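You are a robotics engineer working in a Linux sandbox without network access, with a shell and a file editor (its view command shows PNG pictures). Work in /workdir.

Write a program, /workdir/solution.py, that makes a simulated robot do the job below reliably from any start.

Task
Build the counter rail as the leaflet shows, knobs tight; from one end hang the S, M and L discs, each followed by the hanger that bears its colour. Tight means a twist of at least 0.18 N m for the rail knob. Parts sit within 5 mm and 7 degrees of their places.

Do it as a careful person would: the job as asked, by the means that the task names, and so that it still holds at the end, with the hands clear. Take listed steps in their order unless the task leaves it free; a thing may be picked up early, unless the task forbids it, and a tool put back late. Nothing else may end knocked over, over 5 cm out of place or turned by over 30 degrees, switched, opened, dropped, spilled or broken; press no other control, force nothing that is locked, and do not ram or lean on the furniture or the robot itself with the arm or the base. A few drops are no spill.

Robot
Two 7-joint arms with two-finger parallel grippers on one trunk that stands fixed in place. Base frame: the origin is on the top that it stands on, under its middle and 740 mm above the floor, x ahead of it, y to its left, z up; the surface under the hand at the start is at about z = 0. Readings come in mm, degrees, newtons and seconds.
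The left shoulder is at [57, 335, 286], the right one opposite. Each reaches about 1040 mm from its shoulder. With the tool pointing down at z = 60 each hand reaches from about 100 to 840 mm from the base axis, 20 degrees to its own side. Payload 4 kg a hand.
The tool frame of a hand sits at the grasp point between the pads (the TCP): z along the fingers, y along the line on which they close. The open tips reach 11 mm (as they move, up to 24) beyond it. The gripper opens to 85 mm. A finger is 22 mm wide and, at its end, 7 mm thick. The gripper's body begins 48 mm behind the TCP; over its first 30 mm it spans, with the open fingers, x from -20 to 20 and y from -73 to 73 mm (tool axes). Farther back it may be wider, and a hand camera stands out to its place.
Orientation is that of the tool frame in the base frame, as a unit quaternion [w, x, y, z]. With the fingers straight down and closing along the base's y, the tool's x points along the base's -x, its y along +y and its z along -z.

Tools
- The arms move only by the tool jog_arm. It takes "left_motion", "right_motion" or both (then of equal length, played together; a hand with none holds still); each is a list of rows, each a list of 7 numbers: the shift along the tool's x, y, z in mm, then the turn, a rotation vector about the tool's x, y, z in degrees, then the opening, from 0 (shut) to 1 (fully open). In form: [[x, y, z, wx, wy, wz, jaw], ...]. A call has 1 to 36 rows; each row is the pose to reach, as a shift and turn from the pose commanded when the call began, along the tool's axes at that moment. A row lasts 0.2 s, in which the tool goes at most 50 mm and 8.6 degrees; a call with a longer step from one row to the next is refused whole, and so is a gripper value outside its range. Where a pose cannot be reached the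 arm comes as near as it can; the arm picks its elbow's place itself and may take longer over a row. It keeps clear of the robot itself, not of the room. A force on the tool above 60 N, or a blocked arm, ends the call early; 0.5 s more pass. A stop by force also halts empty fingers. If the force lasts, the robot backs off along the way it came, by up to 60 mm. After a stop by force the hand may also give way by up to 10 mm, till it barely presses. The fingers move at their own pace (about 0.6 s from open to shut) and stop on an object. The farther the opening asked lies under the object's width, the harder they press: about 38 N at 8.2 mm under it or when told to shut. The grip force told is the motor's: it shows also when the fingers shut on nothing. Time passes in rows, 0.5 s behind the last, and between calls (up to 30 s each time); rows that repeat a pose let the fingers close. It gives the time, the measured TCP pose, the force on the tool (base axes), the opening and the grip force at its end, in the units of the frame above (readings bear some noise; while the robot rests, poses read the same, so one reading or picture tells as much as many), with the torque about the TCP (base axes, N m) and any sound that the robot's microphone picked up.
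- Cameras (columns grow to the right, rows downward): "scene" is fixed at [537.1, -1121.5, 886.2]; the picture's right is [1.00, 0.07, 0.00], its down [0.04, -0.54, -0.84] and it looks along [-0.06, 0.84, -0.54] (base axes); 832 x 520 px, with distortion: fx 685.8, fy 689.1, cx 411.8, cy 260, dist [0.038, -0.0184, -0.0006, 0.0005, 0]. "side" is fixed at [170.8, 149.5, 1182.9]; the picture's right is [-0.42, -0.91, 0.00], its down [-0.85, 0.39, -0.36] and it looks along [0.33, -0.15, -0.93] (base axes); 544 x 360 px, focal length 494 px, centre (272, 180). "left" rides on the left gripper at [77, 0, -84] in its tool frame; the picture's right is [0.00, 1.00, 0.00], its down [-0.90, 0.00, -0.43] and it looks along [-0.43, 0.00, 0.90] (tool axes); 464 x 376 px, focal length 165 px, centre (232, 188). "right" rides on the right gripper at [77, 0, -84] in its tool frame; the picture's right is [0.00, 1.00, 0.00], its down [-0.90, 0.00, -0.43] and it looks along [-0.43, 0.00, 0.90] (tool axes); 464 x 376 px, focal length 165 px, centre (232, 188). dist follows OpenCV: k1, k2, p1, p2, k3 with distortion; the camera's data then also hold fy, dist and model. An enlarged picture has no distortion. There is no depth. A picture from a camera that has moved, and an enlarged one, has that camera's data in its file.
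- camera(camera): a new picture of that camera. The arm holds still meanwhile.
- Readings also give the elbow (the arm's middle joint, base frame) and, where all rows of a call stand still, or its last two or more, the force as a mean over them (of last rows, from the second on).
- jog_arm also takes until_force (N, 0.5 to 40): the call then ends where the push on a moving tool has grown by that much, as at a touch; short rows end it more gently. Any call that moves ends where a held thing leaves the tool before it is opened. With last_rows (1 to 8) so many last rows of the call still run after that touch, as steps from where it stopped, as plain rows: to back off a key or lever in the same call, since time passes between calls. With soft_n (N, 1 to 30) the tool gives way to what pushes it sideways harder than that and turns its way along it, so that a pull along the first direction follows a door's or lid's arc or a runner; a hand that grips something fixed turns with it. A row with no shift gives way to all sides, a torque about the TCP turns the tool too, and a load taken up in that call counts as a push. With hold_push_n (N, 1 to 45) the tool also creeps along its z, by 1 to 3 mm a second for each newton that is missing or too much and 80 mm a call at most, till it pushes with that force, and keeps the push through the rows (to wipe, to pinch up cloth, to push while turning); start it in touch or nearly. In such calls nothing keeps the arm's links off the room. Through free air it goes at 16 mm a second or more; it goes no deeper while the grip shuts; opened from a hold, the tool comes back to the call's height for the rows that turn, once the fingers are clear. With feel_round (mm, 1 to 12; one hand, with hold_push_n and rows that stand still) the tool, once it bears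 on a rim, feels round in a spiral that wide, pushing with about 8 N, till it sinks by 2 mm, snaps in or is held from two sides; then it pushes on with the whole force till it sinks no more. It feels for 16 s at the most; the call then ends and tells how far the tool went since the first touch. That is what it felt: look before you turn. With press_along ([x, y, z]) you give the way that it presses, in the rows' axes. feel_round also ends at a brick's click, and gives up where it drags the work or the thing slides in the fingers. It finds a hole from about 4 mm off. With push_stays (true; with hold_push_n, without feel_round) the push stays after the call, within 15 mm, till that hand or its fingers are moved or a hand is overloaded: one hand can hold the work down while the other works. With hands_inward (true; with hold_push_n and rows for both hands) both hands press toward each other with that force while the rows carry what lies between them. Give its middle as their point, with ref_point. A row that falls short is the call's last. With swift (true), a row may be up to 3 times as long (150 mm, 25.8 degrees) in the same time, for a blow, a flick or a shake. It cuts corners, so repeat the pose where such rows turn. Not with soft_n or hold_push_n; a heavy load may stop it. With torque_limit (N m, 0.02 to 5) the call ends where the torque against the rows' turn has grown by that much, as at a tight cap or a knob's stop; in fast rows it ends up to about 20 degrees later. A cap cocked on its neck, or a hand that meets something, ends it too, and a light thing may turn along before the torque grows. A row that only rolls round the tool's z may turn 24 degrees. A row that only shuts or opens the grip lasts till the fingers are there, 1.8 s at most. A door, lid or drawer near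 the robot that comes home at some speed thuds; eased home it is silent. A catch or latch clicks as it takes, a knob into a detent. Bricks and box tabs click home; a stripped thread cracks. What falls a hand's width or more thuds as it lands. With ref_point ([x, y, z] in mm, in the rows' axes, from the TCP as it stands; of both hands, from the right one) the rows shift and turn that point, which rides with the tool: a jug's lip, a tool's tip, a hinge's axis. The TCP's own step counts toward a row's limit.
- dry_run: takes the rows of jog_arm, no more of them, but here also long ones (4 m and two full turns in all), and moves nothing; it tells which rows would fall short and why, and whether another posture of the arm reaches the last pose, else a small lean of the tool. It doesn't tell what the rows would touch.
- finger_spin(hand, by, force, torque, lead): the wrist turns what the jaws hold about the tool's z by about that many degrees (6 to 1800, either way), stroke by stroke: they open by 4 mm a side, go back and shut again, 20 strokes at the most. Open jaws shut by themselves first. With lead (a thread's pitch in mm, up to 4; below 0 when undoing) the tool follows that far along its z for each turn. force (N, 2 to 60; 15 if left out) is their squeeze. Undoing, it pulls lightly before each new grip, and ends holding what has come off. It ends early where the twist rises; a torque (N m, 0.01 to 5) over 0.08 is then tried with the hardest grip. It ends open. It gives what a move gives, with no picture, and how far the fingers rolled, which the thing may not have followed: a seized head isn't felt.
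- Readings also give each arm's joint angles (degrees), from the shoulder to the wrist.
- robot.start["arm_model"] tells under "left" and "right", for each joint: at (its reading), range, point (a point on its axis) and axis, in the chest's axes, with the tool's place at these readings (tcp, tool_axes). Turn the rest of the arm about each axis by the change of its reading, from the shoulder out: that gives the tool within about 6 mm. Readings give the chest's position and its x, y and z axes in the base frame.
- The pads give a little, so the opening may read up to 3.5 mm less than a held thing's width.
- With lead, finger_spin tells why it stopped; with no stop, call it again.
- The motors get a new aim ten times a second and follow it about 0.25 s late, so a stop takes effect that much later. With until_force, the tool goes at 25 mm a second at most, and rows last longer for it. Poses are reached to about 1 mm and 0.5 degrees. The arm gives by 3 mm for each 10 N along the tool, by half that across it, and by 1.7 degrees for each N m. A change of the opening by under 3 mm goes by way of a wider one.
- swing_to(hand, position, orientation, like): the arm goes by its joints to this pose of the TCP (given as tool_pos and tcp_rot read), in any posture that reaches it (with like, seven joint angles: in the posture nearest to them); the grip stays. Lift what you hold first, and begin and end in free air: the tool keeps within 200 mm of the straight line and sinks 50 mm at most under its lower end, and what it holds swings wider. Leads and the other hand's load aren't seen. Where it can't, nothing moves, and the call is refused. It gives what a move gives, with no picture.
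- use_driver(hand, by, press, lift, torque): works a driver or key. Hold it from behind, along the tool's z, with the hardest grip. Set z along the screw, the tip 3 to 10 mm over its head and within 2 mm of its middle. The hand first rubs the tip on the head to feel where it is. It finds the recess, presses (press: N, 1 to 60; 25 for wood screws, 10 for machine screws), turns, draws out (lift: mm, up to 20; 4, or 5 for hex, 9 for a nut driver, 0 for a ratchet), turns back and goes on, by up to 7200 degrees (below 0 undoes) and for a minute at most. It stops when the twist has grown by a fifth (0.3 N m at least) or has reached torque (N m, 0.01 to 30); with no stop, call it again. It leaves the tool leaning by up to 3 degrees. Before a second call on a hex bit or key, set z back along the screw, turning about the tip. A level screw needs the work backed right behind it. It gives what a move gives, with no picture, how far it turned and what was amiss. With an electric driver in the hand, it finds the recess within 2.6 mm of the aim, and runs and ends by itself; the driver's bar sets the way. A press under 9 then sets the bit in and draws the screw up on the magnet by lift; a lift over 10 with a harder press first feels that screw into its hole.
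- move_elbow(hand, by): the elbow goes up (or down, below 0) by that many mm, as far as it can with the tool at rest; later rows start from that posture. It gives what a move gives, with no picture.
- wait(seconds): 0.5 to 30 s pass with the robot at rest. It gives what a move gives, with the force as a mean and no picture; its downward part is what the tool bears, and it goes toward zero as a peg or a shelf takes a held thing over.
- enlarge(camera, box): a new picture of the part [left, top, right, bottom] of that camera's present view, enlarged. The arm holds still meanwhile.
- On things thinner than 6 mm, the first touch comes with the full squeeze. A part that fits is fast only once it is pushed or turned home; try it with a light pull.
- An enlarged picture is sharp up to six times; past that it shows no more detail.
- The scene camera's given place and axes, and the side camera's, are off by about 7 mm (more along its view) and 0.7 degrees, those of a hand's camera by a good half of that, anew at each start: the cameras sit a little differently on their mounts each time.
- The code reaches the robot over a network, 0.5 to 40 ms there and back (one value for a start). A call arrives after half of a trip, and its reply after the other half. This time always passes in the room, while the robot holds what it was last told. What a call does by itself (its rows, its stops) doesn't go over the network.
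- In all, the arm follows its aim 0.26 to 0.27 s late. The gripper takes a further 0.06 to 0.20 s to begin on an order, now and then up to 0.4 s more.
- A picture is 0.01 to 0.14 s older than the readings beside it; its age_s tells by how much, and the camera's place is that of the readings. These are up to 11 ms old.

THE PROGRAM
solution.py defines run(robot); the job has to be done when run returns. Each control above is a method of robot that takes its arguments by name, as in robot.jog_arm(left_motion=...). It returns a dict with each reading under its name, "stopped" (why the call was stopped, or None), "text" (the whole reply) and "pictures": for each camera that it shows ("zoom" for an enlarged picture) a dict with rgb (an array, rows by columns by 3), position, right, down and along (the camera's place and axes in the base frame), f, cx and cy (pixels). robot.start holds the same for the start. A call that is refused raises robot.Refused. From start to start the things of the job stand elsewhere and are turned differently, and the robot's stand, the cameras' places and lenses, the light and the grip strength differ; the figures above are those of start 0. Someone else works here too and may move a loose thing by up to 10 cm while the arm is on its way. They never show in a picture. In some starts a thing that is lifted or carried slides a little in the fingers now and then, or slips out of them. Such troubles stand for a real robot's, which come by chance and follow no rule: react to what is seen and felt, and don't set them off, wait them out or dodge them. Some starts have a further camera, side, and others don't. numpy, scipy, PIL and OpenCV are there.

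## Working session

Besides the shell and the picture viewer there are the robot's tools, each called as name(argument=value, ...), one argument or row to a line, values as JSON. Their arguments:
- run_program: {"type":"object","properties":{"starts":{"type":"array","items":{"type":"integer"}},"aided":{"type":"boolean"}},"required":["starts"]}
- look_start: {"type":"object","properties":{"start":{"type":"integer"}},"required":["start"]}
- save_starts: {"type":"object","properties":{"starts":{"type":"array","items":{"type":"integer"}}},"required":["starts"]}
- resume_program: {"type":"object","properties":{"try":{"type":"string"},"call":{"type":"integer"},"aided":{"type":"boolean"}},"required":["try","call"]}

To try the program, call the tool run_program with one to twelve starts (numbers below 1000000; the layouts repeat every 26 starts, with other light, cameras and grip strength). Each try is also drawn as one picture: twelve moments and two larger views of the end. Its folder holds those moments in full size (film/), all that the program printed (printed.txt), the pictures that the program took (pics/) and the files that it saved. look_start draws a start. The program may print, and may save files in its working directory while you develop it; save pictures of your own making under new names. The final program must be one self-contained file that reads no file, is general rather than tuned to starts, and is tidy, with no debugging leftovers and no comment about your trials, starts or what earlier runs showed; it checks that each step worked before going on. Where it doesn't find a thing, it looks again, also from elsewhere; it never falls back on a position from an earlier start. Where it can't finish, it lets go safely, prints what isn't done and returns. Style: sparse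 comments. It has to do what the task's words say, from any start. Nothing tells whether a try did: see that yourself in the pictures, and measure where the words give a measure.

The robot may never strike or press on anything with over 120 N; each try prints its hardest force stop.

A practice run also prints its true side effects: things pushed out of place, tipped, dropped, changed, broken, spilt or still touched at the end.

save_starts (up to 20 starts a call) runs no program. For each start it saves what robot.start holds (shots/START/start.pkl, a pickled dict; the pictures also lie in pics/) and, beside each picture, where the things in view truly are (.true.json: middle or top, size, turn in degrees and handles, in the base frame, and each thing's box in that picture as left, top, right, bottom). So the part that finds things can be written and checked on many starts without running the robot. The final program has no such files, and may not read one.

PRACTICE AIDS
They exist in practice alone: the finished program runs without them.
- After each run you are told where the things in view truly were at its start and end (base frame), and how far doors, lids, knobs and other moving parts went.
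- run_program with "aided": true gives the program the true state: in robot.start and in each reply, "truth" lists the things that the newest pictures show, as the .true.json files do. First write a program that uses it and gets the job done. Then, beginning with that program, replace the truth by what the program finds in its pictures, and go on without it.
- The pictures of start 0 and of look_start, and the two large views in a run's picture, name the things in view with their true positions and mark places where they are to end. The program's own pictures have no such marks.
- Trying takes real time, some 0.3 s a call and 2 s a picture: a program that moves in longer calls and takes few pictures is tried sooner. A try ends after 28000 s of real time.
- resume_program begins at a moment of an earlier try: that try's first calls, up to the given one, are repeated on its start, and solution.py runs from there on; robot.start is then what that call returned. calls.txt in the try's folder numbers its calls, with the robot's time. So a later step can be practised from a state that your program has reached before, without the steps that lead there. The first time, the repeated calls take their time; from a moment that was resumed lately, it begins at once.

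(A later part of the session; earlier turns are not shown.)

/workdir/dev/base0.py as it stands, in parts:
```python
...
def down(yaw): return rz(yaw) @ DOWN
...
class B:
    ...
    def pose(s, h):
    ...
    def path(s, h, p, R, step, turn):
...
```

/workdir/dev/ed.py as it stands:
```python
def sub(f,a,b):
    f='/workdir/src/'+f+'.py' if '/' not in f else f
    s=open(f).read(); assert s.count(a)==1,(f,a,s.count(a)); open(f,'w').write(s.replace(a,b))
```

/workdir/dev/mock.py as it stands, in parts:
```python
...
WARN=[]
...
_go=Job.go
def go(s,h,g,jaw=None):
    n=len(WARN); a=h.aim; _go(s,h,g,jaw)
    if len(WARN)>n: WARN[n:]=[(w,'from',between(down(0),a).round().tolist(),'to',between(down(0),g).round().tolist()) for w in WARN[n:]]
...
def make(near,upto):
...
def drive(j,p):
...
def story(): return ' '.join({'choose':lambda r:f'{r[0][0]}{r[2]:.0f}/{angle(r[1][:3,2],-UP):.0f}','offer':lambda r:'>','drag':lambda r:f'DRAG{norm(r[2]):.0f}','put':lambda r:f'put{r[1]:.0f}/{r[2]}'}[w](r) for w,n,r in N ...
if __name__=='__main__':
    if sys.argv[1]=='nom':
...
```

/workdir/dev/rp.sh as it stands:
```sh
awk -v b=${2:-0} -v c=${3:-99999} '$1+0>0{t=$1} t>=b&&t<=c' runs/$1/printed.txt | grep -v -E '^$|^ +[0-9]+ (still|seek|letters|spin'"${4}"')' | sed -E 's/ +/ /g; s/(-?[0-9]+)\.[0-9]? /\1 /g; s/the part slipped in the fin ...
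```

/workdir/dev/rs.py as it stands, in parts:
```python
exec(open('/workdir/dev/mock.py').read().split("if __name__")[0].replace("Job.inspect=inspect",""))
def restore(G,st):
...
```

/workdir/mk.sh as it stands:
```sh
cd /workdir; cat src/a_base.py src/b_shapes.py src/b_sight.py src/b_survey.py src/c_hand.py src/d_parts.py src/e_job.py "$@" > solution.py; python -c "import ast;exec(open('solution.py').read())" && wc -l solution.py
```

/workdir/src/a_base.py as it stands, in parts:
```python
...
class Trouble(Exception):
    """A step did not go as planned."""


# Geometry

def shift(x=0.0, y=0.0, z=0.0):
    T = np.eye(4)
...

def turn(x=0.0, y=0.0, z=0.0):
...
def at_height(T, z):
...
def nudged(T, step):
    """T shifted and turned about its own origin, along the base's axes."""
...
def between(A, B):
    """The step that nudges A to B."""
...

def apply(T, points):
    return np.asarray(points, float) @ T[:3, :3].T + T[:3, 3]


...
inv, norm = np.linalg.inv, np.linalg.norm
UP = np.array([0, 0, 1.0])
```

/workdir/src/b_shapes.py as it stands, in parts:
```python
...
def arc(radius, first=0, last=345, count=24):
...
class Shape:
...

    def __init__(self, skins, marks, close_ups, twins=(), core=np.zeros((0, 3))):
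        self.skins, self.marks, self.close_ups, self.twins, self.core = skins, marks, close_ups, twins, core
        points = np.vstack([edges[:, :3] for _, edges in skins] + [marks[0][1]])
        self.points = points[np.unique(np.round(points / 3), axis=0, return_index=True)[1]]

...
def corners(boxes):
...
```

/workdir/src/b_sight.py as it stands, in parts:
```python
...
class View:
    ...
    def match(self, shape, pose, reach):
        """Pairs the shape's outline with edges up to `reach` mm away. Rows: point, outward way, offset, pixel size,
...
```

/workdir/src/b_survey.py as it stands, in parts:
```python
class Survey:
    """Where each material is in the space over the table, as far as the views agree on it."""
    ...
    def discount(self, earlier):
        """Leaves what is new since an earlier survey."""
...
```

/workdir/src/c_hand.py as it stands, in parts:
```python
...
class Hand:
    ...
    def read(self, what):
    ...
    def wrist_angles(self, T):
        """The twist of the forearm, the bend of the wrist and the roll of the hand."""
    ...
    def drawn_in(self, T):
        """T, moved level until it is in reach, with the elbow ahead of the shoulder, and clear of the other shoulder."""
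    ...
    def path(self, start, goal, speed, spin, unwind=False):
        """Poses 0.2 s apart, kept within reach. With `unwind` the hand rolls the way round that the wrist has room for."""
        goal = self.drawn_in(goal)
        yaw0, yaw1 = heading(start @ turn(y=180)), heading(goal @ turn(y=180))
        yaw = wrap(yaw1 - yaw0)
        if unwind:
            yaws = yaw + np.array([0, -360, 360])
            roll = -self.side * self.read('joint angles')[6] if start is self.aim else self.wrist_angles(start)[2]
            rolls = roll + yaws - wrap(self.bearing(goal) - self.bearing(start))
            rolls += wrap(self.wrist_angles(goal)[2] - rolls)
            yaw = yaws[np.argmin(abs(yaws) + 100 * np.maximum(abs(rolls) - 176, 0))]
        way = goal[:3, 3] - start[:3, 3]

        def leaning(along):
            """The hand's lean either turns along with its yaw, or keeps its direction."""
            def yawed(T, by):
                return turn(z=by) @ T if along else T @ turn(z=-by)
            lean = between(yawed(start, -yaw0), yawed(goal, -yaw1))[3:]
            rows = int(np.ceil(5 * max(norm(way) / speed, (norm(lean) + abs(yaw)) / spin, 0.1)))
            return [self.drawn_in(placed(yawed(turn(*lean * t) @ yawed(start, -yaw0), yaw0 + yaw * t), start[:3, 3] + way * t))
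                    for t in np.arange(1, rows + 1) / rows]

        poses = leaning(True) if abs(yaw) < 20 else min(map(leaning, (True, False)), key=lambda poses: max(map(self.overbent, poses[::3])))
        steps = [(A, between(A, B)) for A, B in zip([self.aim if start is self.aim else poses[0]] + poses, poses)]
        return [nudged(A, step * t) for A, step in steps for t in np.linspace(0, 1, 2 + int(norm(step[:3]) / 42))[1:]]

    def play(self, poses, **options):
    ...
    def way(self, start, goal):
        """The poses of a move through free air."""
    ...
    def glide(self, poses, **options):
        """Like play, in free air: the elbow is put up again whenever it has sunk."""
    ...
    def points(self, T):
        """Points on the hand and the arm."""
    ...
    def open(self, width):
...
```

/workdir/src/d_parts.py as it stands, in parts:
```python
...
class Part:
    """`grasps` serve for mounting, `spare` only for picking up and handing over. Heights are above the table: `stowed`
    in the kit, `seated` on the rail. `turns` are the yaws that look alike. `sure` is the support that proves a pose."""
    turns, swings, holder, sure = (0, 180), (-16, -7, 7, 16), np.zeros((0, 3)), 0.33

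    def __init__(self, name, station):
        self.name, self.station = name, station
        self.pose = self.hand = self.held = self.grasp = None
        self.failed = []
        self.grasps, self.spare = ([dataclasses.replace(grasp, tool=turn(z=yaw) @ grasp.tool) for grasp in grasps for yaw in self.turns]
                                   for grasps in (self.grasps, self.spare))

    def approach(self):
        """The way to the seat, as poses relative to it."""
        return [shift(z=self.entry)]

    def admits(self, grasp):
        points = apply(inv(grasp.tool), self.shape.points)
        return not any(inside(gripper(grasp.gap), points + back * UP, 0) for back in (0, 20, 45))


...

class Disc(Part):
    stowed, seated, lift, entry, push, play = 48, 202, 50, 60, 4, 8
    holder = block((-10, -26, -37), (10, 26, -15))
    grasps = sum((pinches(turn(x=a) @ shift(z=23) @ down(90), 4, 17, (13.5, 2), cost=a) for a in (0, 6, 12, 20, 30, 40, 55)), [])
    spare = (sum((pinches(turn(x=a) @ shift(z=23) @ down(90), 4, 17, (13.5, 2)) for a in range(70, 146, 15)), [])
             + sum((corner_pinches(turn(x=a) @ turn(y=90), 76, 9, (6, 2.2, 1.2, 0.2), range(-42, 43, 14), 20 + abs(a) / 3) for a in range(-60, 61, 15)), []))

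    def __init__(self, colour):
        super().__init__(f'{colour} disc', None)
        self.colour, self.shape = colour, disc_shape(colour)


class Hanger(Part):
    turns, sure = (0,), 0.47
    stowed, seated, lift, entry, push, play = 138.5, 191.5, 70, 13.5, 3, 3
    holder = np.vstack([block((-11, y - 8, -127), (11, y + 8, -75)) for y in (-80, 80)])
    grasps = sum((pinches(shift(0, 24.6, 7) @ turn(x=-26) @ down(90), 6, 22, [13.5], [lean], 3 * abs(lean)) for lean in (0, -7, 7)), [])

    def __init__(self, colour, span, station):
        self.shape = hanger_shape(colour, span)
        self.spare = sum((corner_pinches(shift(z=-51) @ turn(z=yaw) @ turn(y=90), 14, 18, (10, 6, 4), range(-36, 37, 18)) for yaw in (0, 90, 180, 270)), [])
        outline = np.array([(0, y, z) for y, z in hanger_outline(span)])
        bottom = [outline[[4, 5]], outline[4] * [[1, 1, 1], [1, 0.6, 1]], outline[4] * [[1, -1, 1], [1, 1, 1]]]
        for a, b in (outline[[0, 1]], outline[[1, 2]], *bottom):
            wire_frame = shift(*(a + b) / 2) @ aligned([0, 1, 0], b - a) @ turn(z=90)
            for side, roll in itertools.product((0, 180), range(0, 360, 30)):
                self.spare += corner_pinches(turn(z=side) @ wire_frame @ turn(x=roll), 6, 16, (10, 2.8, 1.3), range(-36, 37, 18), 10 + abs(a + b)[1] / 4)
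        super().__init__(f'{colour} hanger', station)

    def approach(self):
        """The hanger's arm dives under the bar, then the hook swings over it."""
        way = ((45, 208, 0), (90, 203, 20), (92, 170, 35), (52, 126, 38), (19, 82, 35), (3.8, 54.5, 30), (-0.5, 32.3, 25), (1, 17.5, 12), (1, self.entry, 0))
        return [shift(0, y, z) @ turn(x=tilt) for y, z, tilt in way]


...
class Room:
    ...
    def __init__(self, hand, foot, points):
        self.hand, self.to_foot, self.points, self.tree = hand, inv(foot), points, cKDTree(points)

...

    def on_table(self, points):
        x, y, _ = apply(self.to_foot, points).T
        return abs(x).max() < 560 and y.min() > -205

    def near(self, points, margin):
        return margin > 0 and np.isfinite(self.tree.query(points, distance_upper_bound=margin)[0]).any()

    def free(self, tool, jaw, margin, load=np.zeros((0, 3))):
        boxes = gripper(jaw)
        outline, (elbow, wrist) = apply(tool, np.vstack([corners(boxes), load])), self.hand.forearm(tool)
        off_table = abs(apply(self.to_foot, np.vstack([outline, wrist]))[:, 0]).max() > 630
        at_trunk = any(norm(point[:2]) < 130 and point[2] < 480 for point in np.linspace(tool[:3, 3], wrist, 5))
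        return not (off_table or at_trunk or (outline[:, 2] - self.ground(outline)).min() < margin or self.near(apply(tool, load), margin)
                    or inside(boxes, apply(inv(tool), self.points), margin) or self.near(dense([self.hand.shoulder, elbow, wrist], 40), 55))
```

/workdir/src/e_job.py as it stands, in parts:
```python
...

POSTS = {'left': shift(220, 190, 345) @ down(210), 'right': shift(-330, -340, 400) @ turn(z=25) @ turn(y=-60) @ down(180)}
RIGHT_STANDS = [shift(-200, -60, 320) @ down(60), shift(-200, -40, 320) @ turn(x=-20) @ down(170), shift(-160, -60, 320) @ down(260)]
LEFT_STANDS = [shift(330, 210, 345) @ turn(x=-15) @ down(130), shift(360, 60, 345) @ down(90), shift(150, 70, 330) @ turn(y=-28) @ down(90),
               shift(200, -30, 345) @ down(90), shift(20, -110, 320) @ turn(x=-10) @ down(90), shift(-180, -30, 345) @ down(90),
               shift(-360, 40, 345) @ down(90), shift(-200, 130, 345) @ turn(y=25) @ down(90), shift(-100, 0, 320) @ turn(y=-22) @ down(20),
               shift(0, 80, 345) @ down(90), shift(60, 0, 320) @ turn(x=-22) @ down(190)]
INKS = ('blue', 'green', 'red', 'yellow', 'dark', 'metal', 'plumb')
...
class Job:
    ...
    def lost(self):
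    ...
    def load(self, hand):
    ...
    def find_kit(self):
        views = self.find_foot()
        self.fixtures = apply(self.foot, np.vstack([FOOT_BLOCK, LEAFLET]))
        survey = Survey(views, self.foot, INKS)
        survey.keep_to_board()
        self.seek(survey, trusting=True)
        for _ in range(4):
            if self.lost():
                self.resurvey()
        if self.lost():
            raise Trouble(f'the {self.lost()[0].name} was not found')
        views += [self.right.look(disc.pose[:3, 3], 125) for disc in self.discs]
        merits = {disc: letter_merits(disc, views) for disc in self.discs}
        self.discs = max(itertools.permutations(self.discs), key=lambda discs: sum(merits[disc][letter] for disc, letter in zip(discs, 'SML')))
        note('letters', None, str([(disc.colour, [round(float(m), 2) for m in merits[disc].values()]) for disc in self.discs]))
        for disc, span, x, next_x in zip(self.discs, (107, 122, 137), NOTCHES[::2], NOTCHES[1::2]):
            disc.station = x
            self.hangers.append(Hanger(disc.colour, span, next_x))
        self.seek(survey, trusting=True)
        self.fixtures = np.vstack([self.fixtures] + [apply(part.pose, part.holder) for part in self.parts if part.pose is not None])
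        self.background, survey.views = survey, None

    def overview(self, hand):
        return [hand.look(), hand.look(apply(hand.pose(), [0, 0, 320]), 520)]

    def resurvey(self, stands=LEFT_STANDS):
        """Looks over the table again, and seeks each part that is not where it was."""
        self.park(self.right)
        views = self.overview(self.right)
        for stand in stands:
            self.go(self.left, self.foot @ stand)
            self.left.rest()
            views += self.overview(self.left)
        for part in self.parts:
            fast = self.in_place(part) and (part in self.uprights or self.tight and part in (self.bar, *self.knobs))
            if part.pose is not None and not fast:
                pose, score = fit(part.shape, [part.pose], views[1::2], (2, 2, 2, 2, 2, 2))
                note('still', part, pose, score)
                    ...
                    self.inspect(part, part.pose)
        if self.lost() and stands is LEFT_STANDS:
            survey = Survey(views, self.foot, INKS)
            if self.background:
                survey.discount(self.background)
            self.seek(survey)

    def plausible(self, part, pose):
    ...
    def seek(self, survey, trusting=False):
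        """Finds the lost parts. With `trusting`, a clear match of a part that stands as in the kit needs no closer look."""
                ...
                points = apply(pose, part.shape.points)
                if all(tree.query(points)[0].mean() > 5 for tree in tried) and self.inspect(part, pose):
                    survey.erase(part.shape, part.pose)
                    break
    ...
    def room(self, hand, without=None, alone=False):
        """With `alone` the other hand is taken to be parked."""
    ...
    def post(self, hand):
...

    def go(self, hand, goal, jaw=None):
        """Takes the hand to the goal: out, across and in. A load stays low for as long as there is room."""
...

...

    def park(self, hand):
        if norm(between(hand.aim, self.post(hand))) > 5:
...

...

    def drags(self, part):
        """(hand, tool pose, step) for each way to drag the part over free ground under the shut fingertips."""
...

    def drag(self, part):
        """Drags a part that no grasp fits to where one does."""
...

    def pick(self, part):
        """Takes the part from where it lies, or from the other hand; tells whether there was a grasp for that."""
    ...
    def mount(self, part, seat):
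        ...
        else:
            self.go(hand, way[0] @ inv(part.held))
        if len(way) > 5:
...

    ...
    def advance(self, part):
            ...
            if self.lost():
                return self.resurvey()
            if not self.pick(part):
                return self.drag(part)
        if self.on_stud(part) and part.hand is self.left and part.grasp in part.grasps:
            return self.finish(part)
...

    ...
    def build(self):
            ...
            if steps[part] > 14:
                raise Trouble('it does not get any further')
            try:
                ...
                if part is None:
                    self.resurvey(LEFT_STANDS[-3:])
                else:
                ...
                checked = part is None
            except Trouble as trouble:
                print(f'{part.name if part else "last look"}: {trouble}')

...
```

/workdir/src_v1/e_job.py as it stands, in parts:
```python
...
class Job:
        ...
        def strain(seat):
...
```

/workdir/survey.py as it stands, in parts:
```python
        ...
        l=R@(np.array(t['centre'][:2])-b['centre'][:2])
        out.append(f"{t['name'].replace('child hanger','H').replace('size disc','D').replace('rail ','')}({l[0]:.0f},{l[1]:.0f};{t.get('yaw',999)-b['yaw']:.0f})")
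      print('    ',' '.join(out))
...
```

```bash
cd /workdir; for s in 10 36 4 5 6 7 9; do echo "== $s"; sh dev/rp.sh 036_start$s 400 99999 '|spot|feel|lower|guess|elbow|SHORT' | grep -i -E 'hanger|FORCED' | sed -n '/choose yellow hanger/,$p' | sed 's/ child hanger//; s/TRUTH None/T/; s/ hanger//' | head -17; done
```

```text
== 10
 999 choose yellow left [-333 9 155 112 -112 25.4] 6 0.00
 1057 choose green left [-388 9 155 112 -112 25.4] 6 0.00
 1111 FORCED DROP at [25 27 295.6]
green: slip
 1211 inspect green [25 -0 192 1 0 -0.3] 0.60
 1211 T medium [25 7 139.8] yaw 0.00 tilt 8 333
 1211 choose red left [-278 9 155 112 -112 25.5] 6 0.00
 1267 FORCED DROP at [125 31 300.6]
red: slip
 1380 inspect red [244 22 53 8 85 -9.2] 0.72
 1380 T large [193 32 49.8] yaw -11.00 tilt 86 383
 1380 choose red right [134 110 58 136 111 4.3] 6 42.50
 1411 offer red right [-81 31 339 100 141 30.1] [61 44 365 103 -43 -28.8]
 1427 put red [-133 -43 70 -45 63 73.9] 20.18 68
red: the red hanger is not seen in the hand
 1599 inspect yellow [-62 20 180 -8 1 -18.7] 0.07
 1642 inspect green [1 -1 175 -13 19 166.7] 0.05
== 36
 760 choose yellow left [-333 9 155 112 -112 25.5] 6 0.00
 788 FORCED DROP at [-267 13 430.9]
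yellow: slip
 860 inspect red [-283 -19 139 -0 -2 -0 ] 0.64
 915 inspect yellow [-273 -18 130 0 -21 2.4] 0.51
 915 T small [-254 -17 80.9] yaw 2.00 tilt 21 250
 915 choose yellow right [-244 -43 80 -121 108 39.5] 6 40.04
 951 offer yellow right [-24 -24 339 -48 98 12.2] [-62 21 413 -28 144 -38.2]
 964 choose yellow left [-61 21 411 -28 143 -36.9] 6 0.00
 974 choose yellow left [-64 17 415 -29 145 -35.7] 6 0.00
 1044 choose green left [-388 9 154 112 -112 25.6] 6 0.00
 1110 choose red left [-284 9 155 113 -114 28.3] 6 0.00
 1160 FORCED DROP at [125 85 368.3]
red: slip
 1274 inspect red [17 81 31 -17 -94 9.2] 0.71
 1274 T medium [28 -3 138.9] yaw 7.00 tilt 6 366
 1274 T large [69 77 35.9] yaw 104.00 tilt 96 366
== 4
 1301 choose yellow left [-334 9 155 112 -112 25.5] 6 0.00
 1366 choose green left [-389 9 155 112 -112 25.5] 6 0.00
 1400 FORCED DROP at [34 29 415.7]
green: slip
 1510 inspect green [-75 174 17 -137 -36 75.7] 0.73
 1510 T medium [-31 171 44.9] yaw 48.00 tilt 121 428
 1510 choose green right [31 159 94 -98 -123 -31.5] 6 10.00
 1543 offer green right [-56 56 399 -94 76 -2 ] [68 122 454 123 -30 -41.1]
 1562 choose green left [70 129 445 120 -27 -42.6] 6 0.00
 1649 choose red left [-279 9 155 112 -112 25.6] 6 0.00
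 1679 FORCED DROP at [-149 27 431.1]
red: slip
 1757 inspect yellow [-73 -0 191 -1 -4 -12.9] 0.58
 1820 inspect red [28 -12 132 5 -12 179.2] 0.18
 1870 inspect red [101 -25 169 -72 109 -75.9] 0.04
 1907 inspect red [-12 58 144 -2 9 174.4] 0.07
 1953 inspect red [103 33 213 49 60 72.7] 0.03
== 5
 1280 choose yellow left [-333 9 155 112 -112 25.4] 6 0.00
 1342 choose green left [-389 9 155 112 -112 25.5] 6 0.00
 1402 FORCED DROP at [35 47 417.3]
green: slip
 1517 inspect green [41 212 94 -108 1 -1 ] 0.65
 1517 T medium [39 162 110.7] yaw -2.00 tilt 108 354
 1517 choose green right [38 100 199 -105 108 33.9] 6 74.75
green: the green hanger is not where it was
 1668 inspect green [40 212 94 -108 1 -2.3] 0.70
 1668 T medium [38 162 110.7] yaw -2.00 tilt 108 392
 1668 choose green right [34 99 199 -109 -105 -36.1] 6 74.75
 1700 offer green right [-25 -25 399 -97 9 -54 ] [102 103 399 71 -59 -15 ]
 1716 choose green left [103 105 398 71 -59 -14.8] 6 0.00
 1783 choose red left [-279 9 155 112 -112 25.5] 6 0.00
 1817 FORCED DROP at [125 73 416.5]
red: slip
 1936 inspect red [118 234 134 -97 -2 0.8] 0.72
== 6
 813 choose yellow left [-333 9 155 112 -112 25.4] 6 0.00
 842 FORCED DROP at [-115 19 431.6]
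yellow: slip
 945 inspect yellow [-98 -39 260 17 35 -9.9] 0.02
 974 inspect yellow [-389 -103 126 13 -0 2.2] 0.11
 1012 inspect yellow [-146 -65 213 90 -14 -28.3] 0.02
 1038 inspect yellow [-130 -57 159 143 17 -17.3] 0.03
 1038 T small [-373 -511 -731.3] yaw 18.00 tilt 86 257
 1144 inspect yellow [-389 -106 125 14 -0 2.3] 0.11
 1194 inspect yellow [-155 -73 241 4 -121 110.8] 0.03
 1234 inspect yellow [-133 27 270 -59 -18 -71.5] 0.02
 1234 T small [-373 -511 -731.3] yaw 18.00 tilt 86 311
 1345 inspect yellow [-80 7 205 18 92 85.6] 0.03
 1379 inspect yellow [-136 -56 228 79 27 -60.1] 0.03
 1413 inspect yellow [-149 41 239 -67 67 77.4] 0.02
 1413 T small [-373 -511 -731.3] yaw 18.00 tilt 86 357
 1524 inspect yellow [-386 -100 138 0 1 -0 ] 0.13
== 7
 1635 choose yellow left [-333 9 155 112 -112 25.4] 6 0.00
 1695 choose green left [-389 9 155 112 -112 25.5] 6 0.00
 1763 FORCED DROP at [25 96 381 ]
green: slip
 1872 inspect green [25 112 202 25 0 1 ] 0.74
 1872 T medium [26 134 154.9] yaw 1.00 tilt 25 458
 1872 choose green left [25 131 229 128 -125 0.7] 6 0.00
 1936 choose red left [-278 9 155 112 -112 25.5] 6 0.00
 1977 FORCED DROP at [125 105 420.4]
red: slip
 2098 inspect red [29 97 20 -10 -99 12.8] 0.69
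 2098 T large [81 99 28.9] yaw 124.00 tilt 99 526
 2098 choose red right [149 106 53 124 -121 26.3] 6 10.00
 2132 offer red right [-24 -24 339 40 143 -8.1] [75 79 348 -85 -99 97.8]
 2158 put red [109 -28 88 -25 -92 -71.5] 30.95 68
red: the red hanger is not seen in the hand
 2297 inspect green [25 -0 191 -4 0 -10.7] 0.67
== 9
 1394 choose yellow left [-334 9 155 112 -112 25.6] 6 0.00
 1455 choose green left [-389 9 154 112 -112 25.7] 6 0.00
 1486 FORCED DROP at [-92 23 430.6]
green: slip
 1658 inspect green [33 12 250 -8 74 -1 ] 0.72
 1658 T medium [-17 6 236.8] yaw -20.00 tilt 75 389
 1658 choose green right [-20 8 254 172 7 22.8] 14 12
 1713 offer green right [-25 -25 339 -144 -25 -50.8] [21 19 378 125 -52 -20.3]
 1719 choose green left [22 19 377 126 -52 -20.4] 6 0.00
 1785 choose red left [-279 9 155 112 -112 25.5] 6 0.00
 1816 FORCED DROP at [-19 30 431.4]
red: slip
 1996 inspect red [79 15 114 -57 96 -60.2] 0.51
 1996 T medium [22 -10 140.8] yaw -1.00 tilt 9 476
 1996 T large [30 26 126.8] yaw -107.00 tilt 104 476
 1996 choose red right [-40 54 156 90 122 -32.3] 6 46.00
red: right hand out of reach, approached as far as the arm can: row 2 (row 2: the arm would meet the ot
```

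```bash
cd /workdir; sh dev/rp.sh 036_start10 1370 1600 '|guess'; echo; sh dev/rp.sh 036_start7 2090 2300 '|guess'; echo; sh dev/rp.sh 036_start5 1930 2400 '|guess' | head -30; echo;  sh dev/rp.sh 036_start36 1270 9999 '|guess' | cut -c1-100| head -50
```

```text
 1380 inspect red hanger [244 22 53 8 85 -9.2] 0.72
 1380 TRUTH None yellow size disc [-97 145 11.8] yaw -90.00 tilt 86 383
 1380 TRUTH None large child hanger [193 32 49.8] yaw -11.00 tilt 86 383
 1380 choose red hanger right [134 110 58 136 111 4.3] 6 42.50
 1399 spot red hanger [244 22 53 8 85 -9.2] 0.80
 1405 spot red hanger [244 22 53 8 85 -9.3] 0.79
 1411 feel red hanger [244 22 122 8 85 -9.4] 0.77
 1411 offer red hanger right [-81 31 339 100 141 30.1] [61 44 365 103 -43 -28.8]
 1427 feel red hanger [63 12 340 1 73 32.9] 0.34
 1427 put red hanger [-133 -43 70 -45 63 73.9] 20.18 68
red hanger: the red hanger is not seen in the hand
 1471 elbow right [-62 41 -29 70 -42 99 110.] [-59 40 -23 70 -45 101 112.]
 1544 inspect green disc [-18 -1 199 176 -0 -1.6] 0.00
 1568 inspect red disc [77 -0 201 0 -0 -0 ] 0.00
 1599 inspect yellow hanger [-62 20 180 -8 1 -18.7] 0.07

 2098 inspect red hanger [29 97 20 -10 -99 12.8] 0.69
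 2098 TRUTH None yellow size disc [-162 169 7.9] yaw 90.00 tilt 81 526
 2098 TRUTH None large child hanger [81 99 28.9] yaw 124.00 tilt 99 526
 2098 choose red hanger right [149 106 53 124 -121 26.3] 6 10.00
 2121 spot red hanger [29 97 20 -10 -98 12.7] 0.81
 2127 spot red hanger [29 97 19 -10 -98 12.8] 0.74
 2132 feel red hanger [29 98 31 -11 -98 12.7] 0.78
 2132 offer red hanger right [-24 -24 339 40 143 -8.1] [75 79 348 -85 -99 97.8]
 2158 feel red hanger [30 91 333 -91 -27 -75.1] 0.26
 2158 put red hanger [109 -28 88 -25 -92 -71.5] 30.95 68
red hanger: the red hanger is not seen in the hand
 2297 inspect green hanger [25 -0 191 -4 0 -10.7] 0.67

 1936 inspect red hanger [118 234 134 -97 -2 0.8] 0.72
 1936 TRUTH None green size disc [79 147 10.7] yaw 90.00 tilt 94 470
 1936 TRUTH None large child hanger [120 182 141.7] yaw 2.00 tilt 98 470
 1936 choose red hanger right [113 106 224 -125 -78 -59.4] 6 78.50
 1960 spot red hanger [118 234 135 -97 -2 0.7] 0.71
 1966 spot red hanger [118 234 134 -97 -2 0.7] 0.71
 1974 feel red hanger [117 234 204 -97 -2 1.2] 0.70
 1974 offer red hanger right [-25 -25 339 -100 33 -35.2] [94 113 367 86 -59 -17.1]
 1992 feel red hanger [86 81 369 -18 65 2.8] 0.68
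 1992 choose red hanger left [95 113 369 86 -59 -17.2] 6 0.00
 2003 spot red hanger [86 81 368 -18 65 2.7] 0.67
 2010 spot red hanger [87 81 368 -18 65 2.8] 0.67
 2026 feel red hanger [86 82 369 -18 65 3.1] 0.68
 2035 feel red hanger [125 45 400 0 -0 0.1] 0.71
 2049 feel red hanger [125 19 273 35 0 -0.1] 0.62
 2065 lower red hanger [124 -0 191 -0 0 0.1] 0 0.01
 2070 spot red hanger [124 -0 191 2 0 -0 ] 0.64
The rail is built and hung.
RSS 361 CPU 648
END 2079 [] 

 1274 inspect red hanger [17 81 31 -17 -94 9.2] 0.71
 1274 TRUTH None medium child hanger [28 -3 138.9] yaw 7.00 tilt 6 366
 1274 TRUTH None large child hanger [69 77 35.9] yaw 104.00 tilt 96 366
 1274 choose red hanger right [67 81 49 162 -7 7.3] 14 0
 1292 SHORT right [23 90 401 162 -8 7.] [53 43 -22 30 35 109 -19.]
red hanger: right hand out of reach, approached as far as the arm can: row 1 (row 1: the arm would m
 1292 choose red hanger right [67 81 49 8 172 -25.9] 14 0
 1302 SHORT right [23 91 398 8 173 -26.] [48 45 -44 31 50 112 156.]
red hanger: right hand out of reach, approached as far as the arm can: row 1 (row 1: the arm would m
 1302 choose red hanger right [67 81 49 162 -7 7.3] 14 0
 1311 SHORT right [24 93 399 163 -5 8.] [54 42 -15 32 28 107 -16.]
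red hanger: right hand out of reach, approached as far as the arm can: row 1 (row 1: the arm would m
 1323 choose red hanger right [67 81 49 8 172 -25.9] 14 0
 1335 elbow right [39 56 -51 60 57 88 136.] [56 47 -8 61 24 75 152.]
 1341 spot red hanger [17 81 31 -18 -94 9.2] 0.76
 1347 spot red hanger [17 81 31 -18 -94 9.2] 0.57
 1352 feel red hanger [17 80 42 -18 -94 9.5] 0.71
 1352 offer red hanger right [-24 -24 399 133 74 24 ] [38 15 404 -85 -99 97.5]
 1368 SHORT right [67 82 321 8 173 -26.] [54 48 -11 34 26 98 162.]
red hanger: right hand out of reach, approached as far as the arm can: row 4 (row 4: the arm would m
 1369 feel red hanger [18 80 299 -17 -93 8.9] 0.66
 1369 offer red hanger right [-24 -24 399 134 73 23 ] [37 15 405 -86 -99 97.4]
 1375 SHORT right [67 82 319 8 173 -27.] [54 48 -11 35 26 98 162.]
red hanger: right hand out of reach, approached as far as the arm can: row 1 (row 1: the arm would m
 1376 feel red hanger [17 81 300 -16 -93 8.7] 0.67
 1376 offer red hanger right [-24 -24 399 134 73 22.6] [37 15 405 -86 -100 97.4]
 1380 SHORT right [67 82 319 8 173 -27.] [54 48 -11 35 26 98 162.]
red hanger: right hand out of reach, approached as far as the arm can: row 1 (row 1: the arm would m
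 1381 SHORT right [67 82 319 8 173 -27.] [54 48 -11 35 26 98 162.]
red hanger: swing_to was refused: it found no way there; nothing moved
 1382 feel red hanger [17 81 300 -16 -93 8.7] 0.67
 1382 offer red hanger right [-24 -24 399 134 73 22.5] [37 15 405 -86 -100 97.4]
 1386 SHORT right [67 82 319 8 173 -27.] [54 48 -11 35 26 98 162.]
red hanger: right hand out of reach, approached as far as the arm can: row 1 (row 1: the arm would m
 1387 feel red hanger [17 81 300 -17 -93 8.7] 0.68
 1387 offer red hanger right [-24 -24 399 133 73 22.5] [37 15 405 -86 -100 97.5]
 1391 SHORT right [67 82 319 8 173 -27.] [54 48 -11 35 26 98 162.]
red hanger: right hand out of reach, approached as far as the arm can: row 1 (row 1: the arm would m
 1392 feel red hanger [17 81 300 -17 -93 8.8] 0.68
 1392 offer red hanger right [-24 -24 399 133 73 22.4] [37 16 405 -86 -100 97.5]
 1396 SHORT right [67 82 319 8 173 -27.] [54 48 -11 35 26 98 162.]
red hanger: right hand out of reach, approached as far as the arm can: row 1 (row 1: the arm would m
 1397 SHORT right [67 82 319 8 173 -27.] [54 48 -11 35 26 98 162.]
red hanger: swing_to was refused: it found no way there; nothing moved
 1398 feel red hanger [17 81 300 -17 -93 8.8] 0.68
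 1398 offer red hanger right [-24 -24 399 133 73 22.5] [37 16 405 -86 -100 97.5]
 1402 SHORT right [67 82 319 8 173 -27.] [54 48 -11 35 26 98 162.]
red hanger: right hand out of reach, approached as far as the arm can: row 1 (row 1: the arm would m
Stopped, as it does not get any further.
 1402 put red hanger [-36 -201 43 59 -86 75.2] 18.12 68
```

```bash
cd /workdir; python - <<'E'
import glob,re
ok=[];bad=[]
for f in glob.glob('runs/03[456]_start*/printed.txt'):
    L=[l for l in open(f) if l.strip()]
    for a,b in zip(L,L[1:]+['']): pass
    g=None
    for l in L:
        if re.match(r' *\d+ guess',l): g=(l.split()[3],float(l.split(']')[1].split()[0]))
        elif re.match(r' *\d+ inspect',l) and g and ']' in l:
            s=float(l.split(']')[1].split()[0]); (ok if s>0.33 else bad).append((g[1],g[0],s)); g=None
print(sorted(ok)[:25]); print(len(ok),len(bad)); import numpy as np; print(np.percentile([b[0] for b in bad],[10,25,50,75,90,97]))
E
```

```text
[(0.1, 'disc', 0.56), (0.13, 'disc', 0.54), (0.17, 'disc', 0.56), (0.17, 'disc', 0.67), (0.19, 'disc', 0.67), (0.24, 'disc', 0.61), (0.25, 'disc', 0.41), (0.29, 'knob', 0.52), (0.31, 'knob', 0.51), (0.35, 'upright', 0.36), (0.4, 'hanger', 0.42), (0.42, 'upright', 0.52), (0.43, 'hanger', 0.39), (0.44, 'disc', 0.63), (0.44, 'knob', 0.47), (0.44, 'knob', 0.57), (0.45, 'disc', 0.45), (0.45, 'disc', 0.52), (0.45, 'hanger', 0.51), (0.45, 'knob', 0.55), (0.45, 'knob', 0.57), (0.46, '[', 0.73), (0.46, 'disc', 0.55), (0.46, 'disc', 0.62), (0.46, 'disc', 0.68)]
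140 518
[0.02 0.03 0.06 0.12 0.25 0.29]
```

```bash
cd /workdir; export OMP_NUM_THREADS=1 OPENBLAS_NUM_THREADS=1; cp -r src src_v2; cat > dev/e13.py <<'E'
exec(open('/workdir/dev/ed.py').read())
s=open('/workdir/src/e_job.py').read()
a=s.index("    def go(self, hand, goal, jaw=None):"); b=s.index("    def park(self, hand):")
s=s[:a]+'''    def go(self, hand, goal, jaw=None, lanes=()):
        """Takes the hand to the goal: out, across and in. A load stays as low as there is room for."""
        part = self.load(hand)
        trip = Trip(self.room(hand, part), hand.holds or max(hand.jaw, jaw or 0), apply(part.held, part.shape.points[::2]) if part else NOTHING)
        first, last = trip.way_out(hand.aim), trip.way_out(goal)
        trip.to(first)
        low_way = part and trip.low_way(last, lanes)
        if low_way:
            trip.follow(low_way)
        else:
            height = trip.height(first, last)
            trip.to(at_height(first, height))
            hand.jaw = jaw or hand.jaw
            trip.to(at_height(last, height))
        trip.to(last)
        trip.to(goal)
        hand.stalls = 0

'''+s[b:]
a=s.index("    def drags(self, part):"); b=s.index("    def pick(self, part):")
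s=s[:a]+s[b:]
open('/workdir/src/e_job.py','w').write(s)
sub('e_job',"""                return self.drag(part)
""","""                raise DeadEnd(f'the {part.name} cannot be reached')
""")
sub('e_job',"self.go(hand, way[0] @ inv(part.held))","self.go(hand, way[0] @ inv(part.held), lanes=part.lanes)")
sub('e_job',"'left': shift(220, 190, 345) @ down(210),","'left': shift(320, 290, 380) @ turn(z=215) @ turn(y=-25) @ down(0),\n        ")
sub('e_job',"""        for _ in range(4):
            if self.lost():
                self.resurvey()
        if self.lost():
            raise Trouble(f'the {self.lost()[0].name} was not found')
        views +=""","""        self.find_lost()
        views +=""")
sub('e_job',"""    def overview(self, hand):""","""    def find_lost(self):
        for aside in ((0, 0), (25, 30), (-25, -30), (-30, 25), (30, -25)):
            if self.lost():
                self.seek(self.resurvey([shift(*aside) @ stand for stand in LEFT_STANDS]))
        if self.lost():
            raise DeadEnd(f'the {self.lost()[0].name} was not found')

    def overview(self, hand):""")
sub('e_job','''    def resurvey(self, stands=LEFT_STANDS):
        """Looks over the table again, and seeks each part that is not where it was."""
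''','''    def look_over(self, stands):
        """Views of the table from these stands. Parts that have moved are measured anew, or count as lost."""
''')
sub('e_job',"""        if self.lost() and stands is LEFT_STANDS:
            survey = Survey(views, self.foot, INKS)
            if self.background:
                survey.discount(self.background)
            self.seek(survey)
""","""        return views
""")
sub('e_job',"""                self.seek(self.resurvey([shift(*aside) @ stand for stand in LEFT_STANDS]))
""","""                survey = Survey(self.look_over([shift(*aside) @ stand for stand in LEFT_STANDS]), self.foot, INKS)
                if self.background:
                    survey.discount(self.background)
                self.seek(survey)
""")
sub('e_job',"return self.resurvey()","return self.find_lost()")
sub('e_job',"self.resurvey(LEFT_STANDS[-3:])","self.look_over(LEFT_STANDS[-3:])")
sub('e_job',"if all(tree.query(points)[0].mean() > 5 for tree in tried) and","if score > 0.08 and all(tree.query(points)[0].mean() > 5 for tree in tried) and")
sub('e_job',"raise Trouble('it does not get any further')","raise DeadEnd('it does not get any further')")
sub('e_job',"""        except Trouble as trouble:
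            print(f'Stopped""","""        except (Trouble, DeadEnd) as trouble:
            print(f'Stopped""")
sub('a_base','''    """A step did not go as planned."""
''','''    """A step did not go as planned."""


class DeadEnd(Exception):
    """The job cannot be finished."""
''')
sub('a_base',"UP = np.array([0, 0, 1.0])","UP, NOTHING = np.array([0, 0, 1.0]), np.zeros((0, 3))")
sub('b_shapes',"core=np.zeros((0, 3))","core=NOTHING")
sub('d_parts',"""`sure` is the support that proves a pose.\"\"\"
    turns, swings, holder, sure = (0, 180), (-16, -7, 7, 16), np.zeros((0, 3)), 0.33""","""`sure` is the support that proves a pose.
    `lanes` run along the rail, so far to the side of where the approach begins.\"\"\"
    turns, swings, lanes, holder, sure = (0, 180), (-16, -7, 7, 16), (95, -105), NOTHING, 0.33""")
sub('d_parts',"""class Disc(Part):
""","""class Disc(Part):
    lanes = (0,)
""")
sub('d_parts',"turns, sure = (0,), 0.47","turns, lanes, sure = (0,), (10, 25), 0.47")
sub('d_parts',"((45, 208, 0), (90, 203, 20), (92, 170, 35), (52, 126, 38),","((90, 145, 38), (52, 126, 38),")
sub('d_parts',"load=np.zeros((0, 3))","load=NOTHING")
sub('d_parts','''    def on_table(self, points):
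        x, y, _ = apply(self.to_foot, points).T
        return abs(x).max() < 560 and y.min() > -205

''','')
sub('d_parts',"self.hand, self.to_foot, self.points, self.tree = hand, inv(foot), points, cKDTree(points)","self.hand, self.foot, self.to_foot, self.points, self.tree = hand, foot, inv(foot), points, cKDTree(points)")
sub('d_parts',"""        at_trunk = any(norm(point[:2]) < 130 and point[2] < 480 for point in np.linspace(tool[:3, 3], wrist, 5))
""","""        at_trunk = (any(norm(point[:2]) < 130 and point[2] < 480 for point in np.linspace(tool[:3, 3], wrist, 5))
                    or (norm(apply(tool, load)[:, :2], axis=1) < 100).any())
""")
open('/workdir/src/d_parts.py','a').write('''

class Trip:
    """Plans and makes the moves of a hand, with fingers so wide and with its load, through the room."""

    def __init__(self, room, width, load):
        self.room, self.hand, self.width, self.load = room, room.hand, width, load

    def clear(self, poses, margin):
        """A wide margin also allows for a load that slides down."""
        sags = {0, 15 * (margin >= 10 and len(self.load) > 0)}
        return all(self.room.free(shift(z=-sag) @ T, self.width, margin, self.load) for T in poses for sag in sags)

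    def through(self, *corners, speed=60):
        return [T for start, end in zip(corners, corners[1:]) for T in self.hand.path(start, end, speed, 38, True)]

    def way_out(self, T):
        """A pose near T from which the way up is free."""
        steps = [(*step, up) for radius in (90, 200) for up in (0, 40) for step in arc(radius, -90, 225, 8)]
        asides = [T, T @ shift(z=-110)] + [shift(*self.room.foot[:3, :3] @ step) @ T for step in steps]
        return next((aside for margin in (3, -3) for aside in asides if aside is T or self.hand.strain(aside) < np.inf
                     if self.clear(self.through(T, aside, at_height(aside, max(aside[2, 3], 480))), margin)), T)

    def height(self, first, last):
        """The least height for a level crossing."""
        lowest = max(first[2, 3], last[2, 3])
        for margin, z in itertools.product((22, 10), np.arange(lowest, max(560, lowest + 50), 15)):
            if self.clear(self.through(at_height(first, z), at_height(last, z), speed=100), margin):
                if self.clear(self.through(at_height(last, z), last), margin / 2 - 14):
                    return z
        raise Trouble('there is no clear way')

    def skimming(self, *corners):
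        """Poses over these corners that rise only where they must and have no dips; None if there are none."""
        first, last = corners[0], corners[-1]
        track, levels = [first] + self.through(*corners, speed=100), np.arange(min(first[2, 3], last[2, 3]), 560, 12)
        needs = [next((z for z in levels if self.clear([self.hand.drawn_in(at_height(T, z))], 22)), np.inf) for T in track]
        needs = np.r_[first[2, 3], ndimage.maximum_filter(needs, 3), last[2, 3]]
        if needs.max() == np.inf:
            return None
        heights = np.minimum(np.maximum.accumulate(needs), np.maximum.accumulate(needs[::-1])[::-1])
        poses = [self.hand.drawn_in(at_height(T, z)) for T, z in zip([first, *track, last], heights)]
        up, across, onto = spaced(poses[:2], 22), spaced(poses[1:-1], 25), spaced(poses[-2:], 22)
        return up + across + onto if self.clear(across, 12) and self.clear(up + onto, -3) else None

    def low_way(self, last, lanes):
        """The lowest way to the pose: by one of the lanes if it is far along the rail, else straight."""
        first, foot = self.hand.aim, self.room.foot
        along = np.clip(apply(inv(foot), first[:3, 3])[0], -230, 230) - apply(inv(foot), last[:3, 3])[0]
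        ways = [self.skimming(first, *(shift(*foot[:3, :2] @ [x, y]) @ last for x in (along, 0)), last) for y in lanes if abs(along) > 100]
        return min(filter(None, ways), key=lambda way: sum(T[2, 3] for T in way), default=None) or self.skimming(first, last)

    def follow(self, poses):
        """Where there is little room, the hand feels its way."""
        roomy = [self.room.free(T, self.width, 12, self.load) for T in [self.hand.aim] + poses]
        for fast, run in itertools.groupby(zip(poses, roomy, roomy[1:]), lambda step: step[1] and step[2]):
            if self.hand.glide([T for T, _, _ in run], **{} if fast else {'until_force': 10}):
                raise Trouble('the hand met something on its way')

    def to(self, end):
        if norm(between(self.hand.aim, self.hand.drawn_in(end))) > 0.5:
            self.follow(self.hand.way(self.hand.aim, end))
''')
sub('a_base','''def apply(T, points):''','''def spaced(poses, most):
    """The poses after the first, with more put in so that no step is over `most` mm, and with no repeats."""
    steps = [(A, between(A, B)) for A, B in zip(poses, poses[1:])]
    return [nudged(A, step * t) for A, step in steps if norm(step) > 0.01 for t in np.linspace(0, 1, 2 + int(norm(step[:3]) / most))[1:]]


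def apply(T, points):''')
sub('c_hand','''        steps = [(A, between(A, B)) for A, B in zip([self.aim if start is self.aim else poses[0]] + poses, poses)]
        return [nudged(A, step * t) for A, step in steps for t in np.linspace(0, 1, 2 + int(norm(step[:3]) / 42))[1:]]
''','''        return spaced([start if start is self.aim else self.drawn_in(start)] + poses, 42) or poses
''')
sub('dev/mock.py',"def go(s,h,g,jaw=None):\n    n=len(WARN); a=h.aim; _go(s,h,g,jaw)","def go(s,h,g,jaw=None,lanes=()):\n    n=len(WARN); a=h.aim; _go(s,h,g,jaw,lanes)")
sub('dev/mock.py',"except Trouble as t","except (Trouble,DeadEnd) as t")
E
python dev/e13.py && sh mk.sh && python dev/mock.py nom
cat > dev/prof.py <<'E'
import sys; sys.argv=sys.argv[:1]+['x']
src=open('/workdir/dev/mock.py').read(); exec(src[:src.index("if __name__")])
_f=Trip.follow
def f(s,poses):
    p=J.load(s.hand)
    if p and len(poses)>8:
        P=np.array([(inv(J.foot)@T@p.held)[:3,3] for T in poses]).round().astype(int); print('  ',p.name,len(poses),' '.join(f'{x},{y},{z}' for x,y,z in P[::max(len(P)//14,1)]), P[-1])
    _f(s,poses)
Trip.follow=f
for near in (0,1):
    J=make(near,0); print('post',J.left.strain(J.post(J.left)),np.round(J.left.wrist_angles(J.post(J.left))))
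    for p in J.parts: drive(J,p)
E
python dev/prof.py
```

```text
1610 solution.py
0 first upright ok l16/0 0.5s 19 []
0 second upright ok l16/0 0.3s 15 []
0 bar ok l8/0 0.3s 16 []
0 first knob ok l28/8 put8/68 l28/0 2.1s 32 []
0 second knob ok l28/16 put16/68 l28/0 1.4s 33 []
0 yellow disc ok l4/6 0.6s 23 []
0 green disc ok l4/0 0.4s 18 []
0 red disc ok l4/0 0.4s 17 []
0 yellow hanger ok l6/26 0.7s 24 []
0 green hanger ok l6/26 0.8s 25 []
0 red hanger ok l6/26 1.0s 25 []
1 first upright ok l16/0 0.5s 18 []
1 second upright ok l16/0 0.3s 15 []
1 bar ok l8/0 0.3s 16 []
1 first knob ok l28/8 put8/68 l28/0 2.1s 31 []
1 second knob ok l28/16 put16/68 l28/0 1.2s 30 []
1 yellow disc ok l4/0 0.5s 23 []
1 green disc ok l4/0 0.3s 18 []
1 red disc ok l4/0 0.4s 18 []
1 yellow hanger ok l6/26 0.6s 24 []
1 green hanger ok l6/26 1.0s 25 []
1 red hanger ok l6/26 1.1s 25 [(('left', 2, 121, -17, 691), 'from', [249.0, -191.0, 225.0, -31.0, 13.0, 132.0], 'to', [468.0, 161.0, 367.0, 14.0, -6.0, 134.0])]
post 12.012455310298803 [ 20. 109.  55.]
   first upright 34 280,80,243 263,85,255 230,95,255 192,95,255 154,95,255 115,95,255 77,95,255 39,95,255 1,95,255 -37,95,255 -75,95,255 -114,95,255 -152,95,255 -190,95,255 -190,57,267 -190,19,267 -190,0,250 [-190    0  233]
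   second upright 17 370,80,243 370,80,255 355,73,255 340,67,255 325,60,255 310,53,255 302,50,267 295,47,279 280,40,291 265,33,291 250,27,291 235,20,279 220,13,267 205,7,267 190,0,267 190,0,250 190,0,233 [190   0 233]
   bar 22 0,-130,77 0,-119,77 0,-108,77 0,-103,89 0,-97,101 0,-87,101 0,-76,101 0,-65,101 0,-54,101 0,-53,125 0,-51,149 0,-50,173 0,-48,197 0,-46,221 0,-45,245 0,-43,269 0,-32,281 0,-22,281 0,-11,281 0,0,281 0,0,262 0,0,243 [  0   0 243]
   first knob 52 210,-100,73 209,-98,115 207,-94,163 199,-79,217 196,-74,235 196,-74,235 196,-75,235 194,-72,235 161,-84,235 110,-104,235 50,-105,235 -10,-105,235 -70,-105,235 -130,-105,235 -190,-105,235 -190,-70,271 -190,-17,283 -190,0,248 [-190    0  248]
   second knob 11 370,-125,67 352,-132,67 335,-140,67 317,-147,67 299,-154,67 281,-161,67 263,-168,67 246,-176,67 228,-183,67 210,-190,67 210,-190,55 [ 210 -190   55]
   second knob 31 210,-100,73 209,-96,91 208,-90,112 208,-88,154 206,-82,175 202,-72,223 201,-66,247 203,-64,247 201,-54,271 199,-45,283 197,-36,283 195,-27,283 194,-18,283 192,-9,283 190,0,283 190,0,248 [190   0 248]
   yellow disc 39 385,-20,110 366,-17,140 346,-15,170 320,-12,170 301,-9,188 282,-7,218 269,-5,242 249,-2,260 236,-1,296 210,0,326 171,0,326 141,0,302 112,0,290 72,0,290 33,0,290 -7,0,290 -46,0,290 -86,0,290 -125,0,290 -125,0,262 [-125    0  262]
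   green disc 24 275,-20,220 275,-20,232 264,-15,244 252,-10,256 241,-5,268 237,-2,284 233,0,300 228,3,316 210,0,328 191,0,328 171,0,328 152,0,316 142,0,304 132,0,292 112,0,292 93,0,292 73,0,292 53,0,292 34,0,292 14,0,292 -5,0,292 -25,0,292 -25,0,277 -25,0,262 [-25   0 262]
   red disc 28 330,-20,110 310,-16,110 305,-15,152 300,-14,194 290,-12,218 270,-8,230 250,-4,254 240,-2,278 229,2,314 191,0,326 152,0,314 133,0,290 94,0,290 75,0,276 [ 75   0 262]
   yellow hanger 27 -334,-20,226 -334,-20,244 -325,-10,243 -322,-7,263 -320,-4,284 -317,-2,305 -315,1,325 -310,6,336 -306,12,348 -296,22,358 -287,33,357 -277,44,355 -268,55,354 -258,66,341 -249,78,340 -239,89,339 -230,100,338 -211,100,338 -191,100,338 -172,100,338 -153,100,338 -133,100,338 -114,100,338 -94,100,338 -75,100,338 -75,90,338 -75,90,336 [-75  90 336]
   green hanger 33 -389,-20,226 -376,-10,243 -349,9,252 -329,24,262 -319,31,294 -313,36,335 -296,49,355 -270,69,353 -243,90,339 -210,100,338 -171,100,338 -132,100,338 -93,100,338 -53,100,338 -14,100,338 25,100,338 25,90,336 [ 25  90 336]
   red hanger 35 -279,-20,226 -274,-8,255 -264,15,251 -259,27,273 -255,39,296 -250,51,318 -240,75,340 -230,100,338 -191,100,338 -151,100,338 -112,100,338 -72,100,338 -33,100,338 7,100,338 46,100,338 86,100,338 125,100,338 125,90,336 [125  90 336]
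post 6.83608331661001 [ 20. 104.  55.]
   first upright 33 280,80,243 263,85,255 230,95,255 190,95,255 150,95,255 110,95,255 70,95,255 30,95,255 -10,95,255 -50,95,255 -90,95,255 -130,95,255 -170,95,255 -190,76,267 -190,38,267 -190,0,267 -190,0,233 [-190    0  233]
   second upright 15 370,80,243 370,80,255 352,72,255 334,64,255 316,56,255 307,52,267 298,48,279 280,40,291 262,32,291 244,24,291 226,16,279 208,8,267 190,0,267 190,0,250 190,0,233 [190   0 233]
   bar 22 0,-130,77 0,-119,77 0,-108,77 0,-103,89 0,-97,101 0,-87,101 0,-76,101 0,-65,101 0,-54,101 0,-53,125 0,-51,149 0,-50,173 0,-48,197 0,-46,221 0,-45,245 0,-43,269 0,-32,281 0,-22,281 0,-11,281 0,0,281 0,0,262 0,0,243 [  0   0 243]
   first knob 51 270,-100,73 270,-100,127 262,-61,139 257,-35,163 249,4,175 241,43,175 233,82,175 190,95,175 150,95,211 90,95,211 30,95,211 -30,95,211 -90,95,211 -150,95,211 -190,95,235 -190,57,283 -190,0,283 [-190    0  248]
   second knob 11 370,-125,73 370,-125,91 353,-121,91 337,-117,91 320,-113,103 303,-108,103 287,-104,103 270,-100,103 270,-100,87 270,-100,71 270,-100,55 [ 270 -100   55]
   second knob 29 270,-100,73 270,-100,109 266,-95,127 258,-85,127 252,-78,145 246,-70,175 243,-67,215 238,-60,247 230,-50,247 222,-40,283 214,-30,283 206,-20,283 198,-10,283 190,0,283 190,0,248 [190   0 248]
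   yellow disc 39 385,-20,110 366,-17,140 346,-15,170 320,-12,170 301,-9,188 282,-7,218 269,-5,242 249,-2,260 236,-1,296 210,0,326 171,0,326 141,0,302 112,0,290 72,0,290 33,0,290 -7,0,290 -46,0,290 -86,0,290 -125,0,290 -125,0,262 [-125    0  262]
   green disc 24 275,-20,220 275,-20,232 264,-15,244 253,-10,244 247,-7,256 241,-5,268 236,-2,292 230,0,316 210,0,328 191,0,328 171,0,328 152,0,316 142,0,304 132,0,292 112,0,292 93,0,292 73,0,292 53,0,292 34,0,292 14,0,292 -5,0,292 -25,0,292 -25,0,277 -25,0,262 [-25   0 262]
   red disc 28 330,-20,110 310,-16,110 305,-15,152 300,-14,194 290,-12,218 270,-8,230 250,-4,254 240,-2,278 230,0,314 191,0,326 152,0,314 133,0,290 94,0,290 75,0,276 [ 75   0 262]
   yellow hanger 27 -334,-20,226 -334,-20,244 -325,-10,243 -322,-7,263 -320,-4,284 -317,-2,305 -315,1,325 -310,6,336 -306,12,348 -296,22,358 -287,33,357 -277,44,355 -268,55,354 -258,66,341 -249,78,340 -239,89,339 -230,100,338 -211,100,338 -191,100,338 -172,100,338 -152,100,338 -133,100,338 -114,100,338 -94,100,338 -75,100,338 -75,90,338 -75,90,336 [-75  90 336]
   green hanger 34 -376,-21,220 -358,-16,244 -335,-10,264 -326,-8,305 -303,-1,337 -267,8,336 -244,15,356 -235,17,397 -212,23,429 -175,33,428 -139,44,451 -103,54,449 -66,64,436 -30,74,435 7,85,423 16,87,380 25,90,338 [ 25  90 336]
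   red hanger 35 -279,-20,227 -261,-15,256 -255,-14,303 -248,-12,351 -242,-10,399 -206,-1,421 -169,9,420 -132,19,418 -95,29,417 -68,36,428 -40,44,451 -4,54,449 33,64,448 70,74,447 107,85,446 114,87,403 121,89,360 125,90,336 [125  90 336]
```

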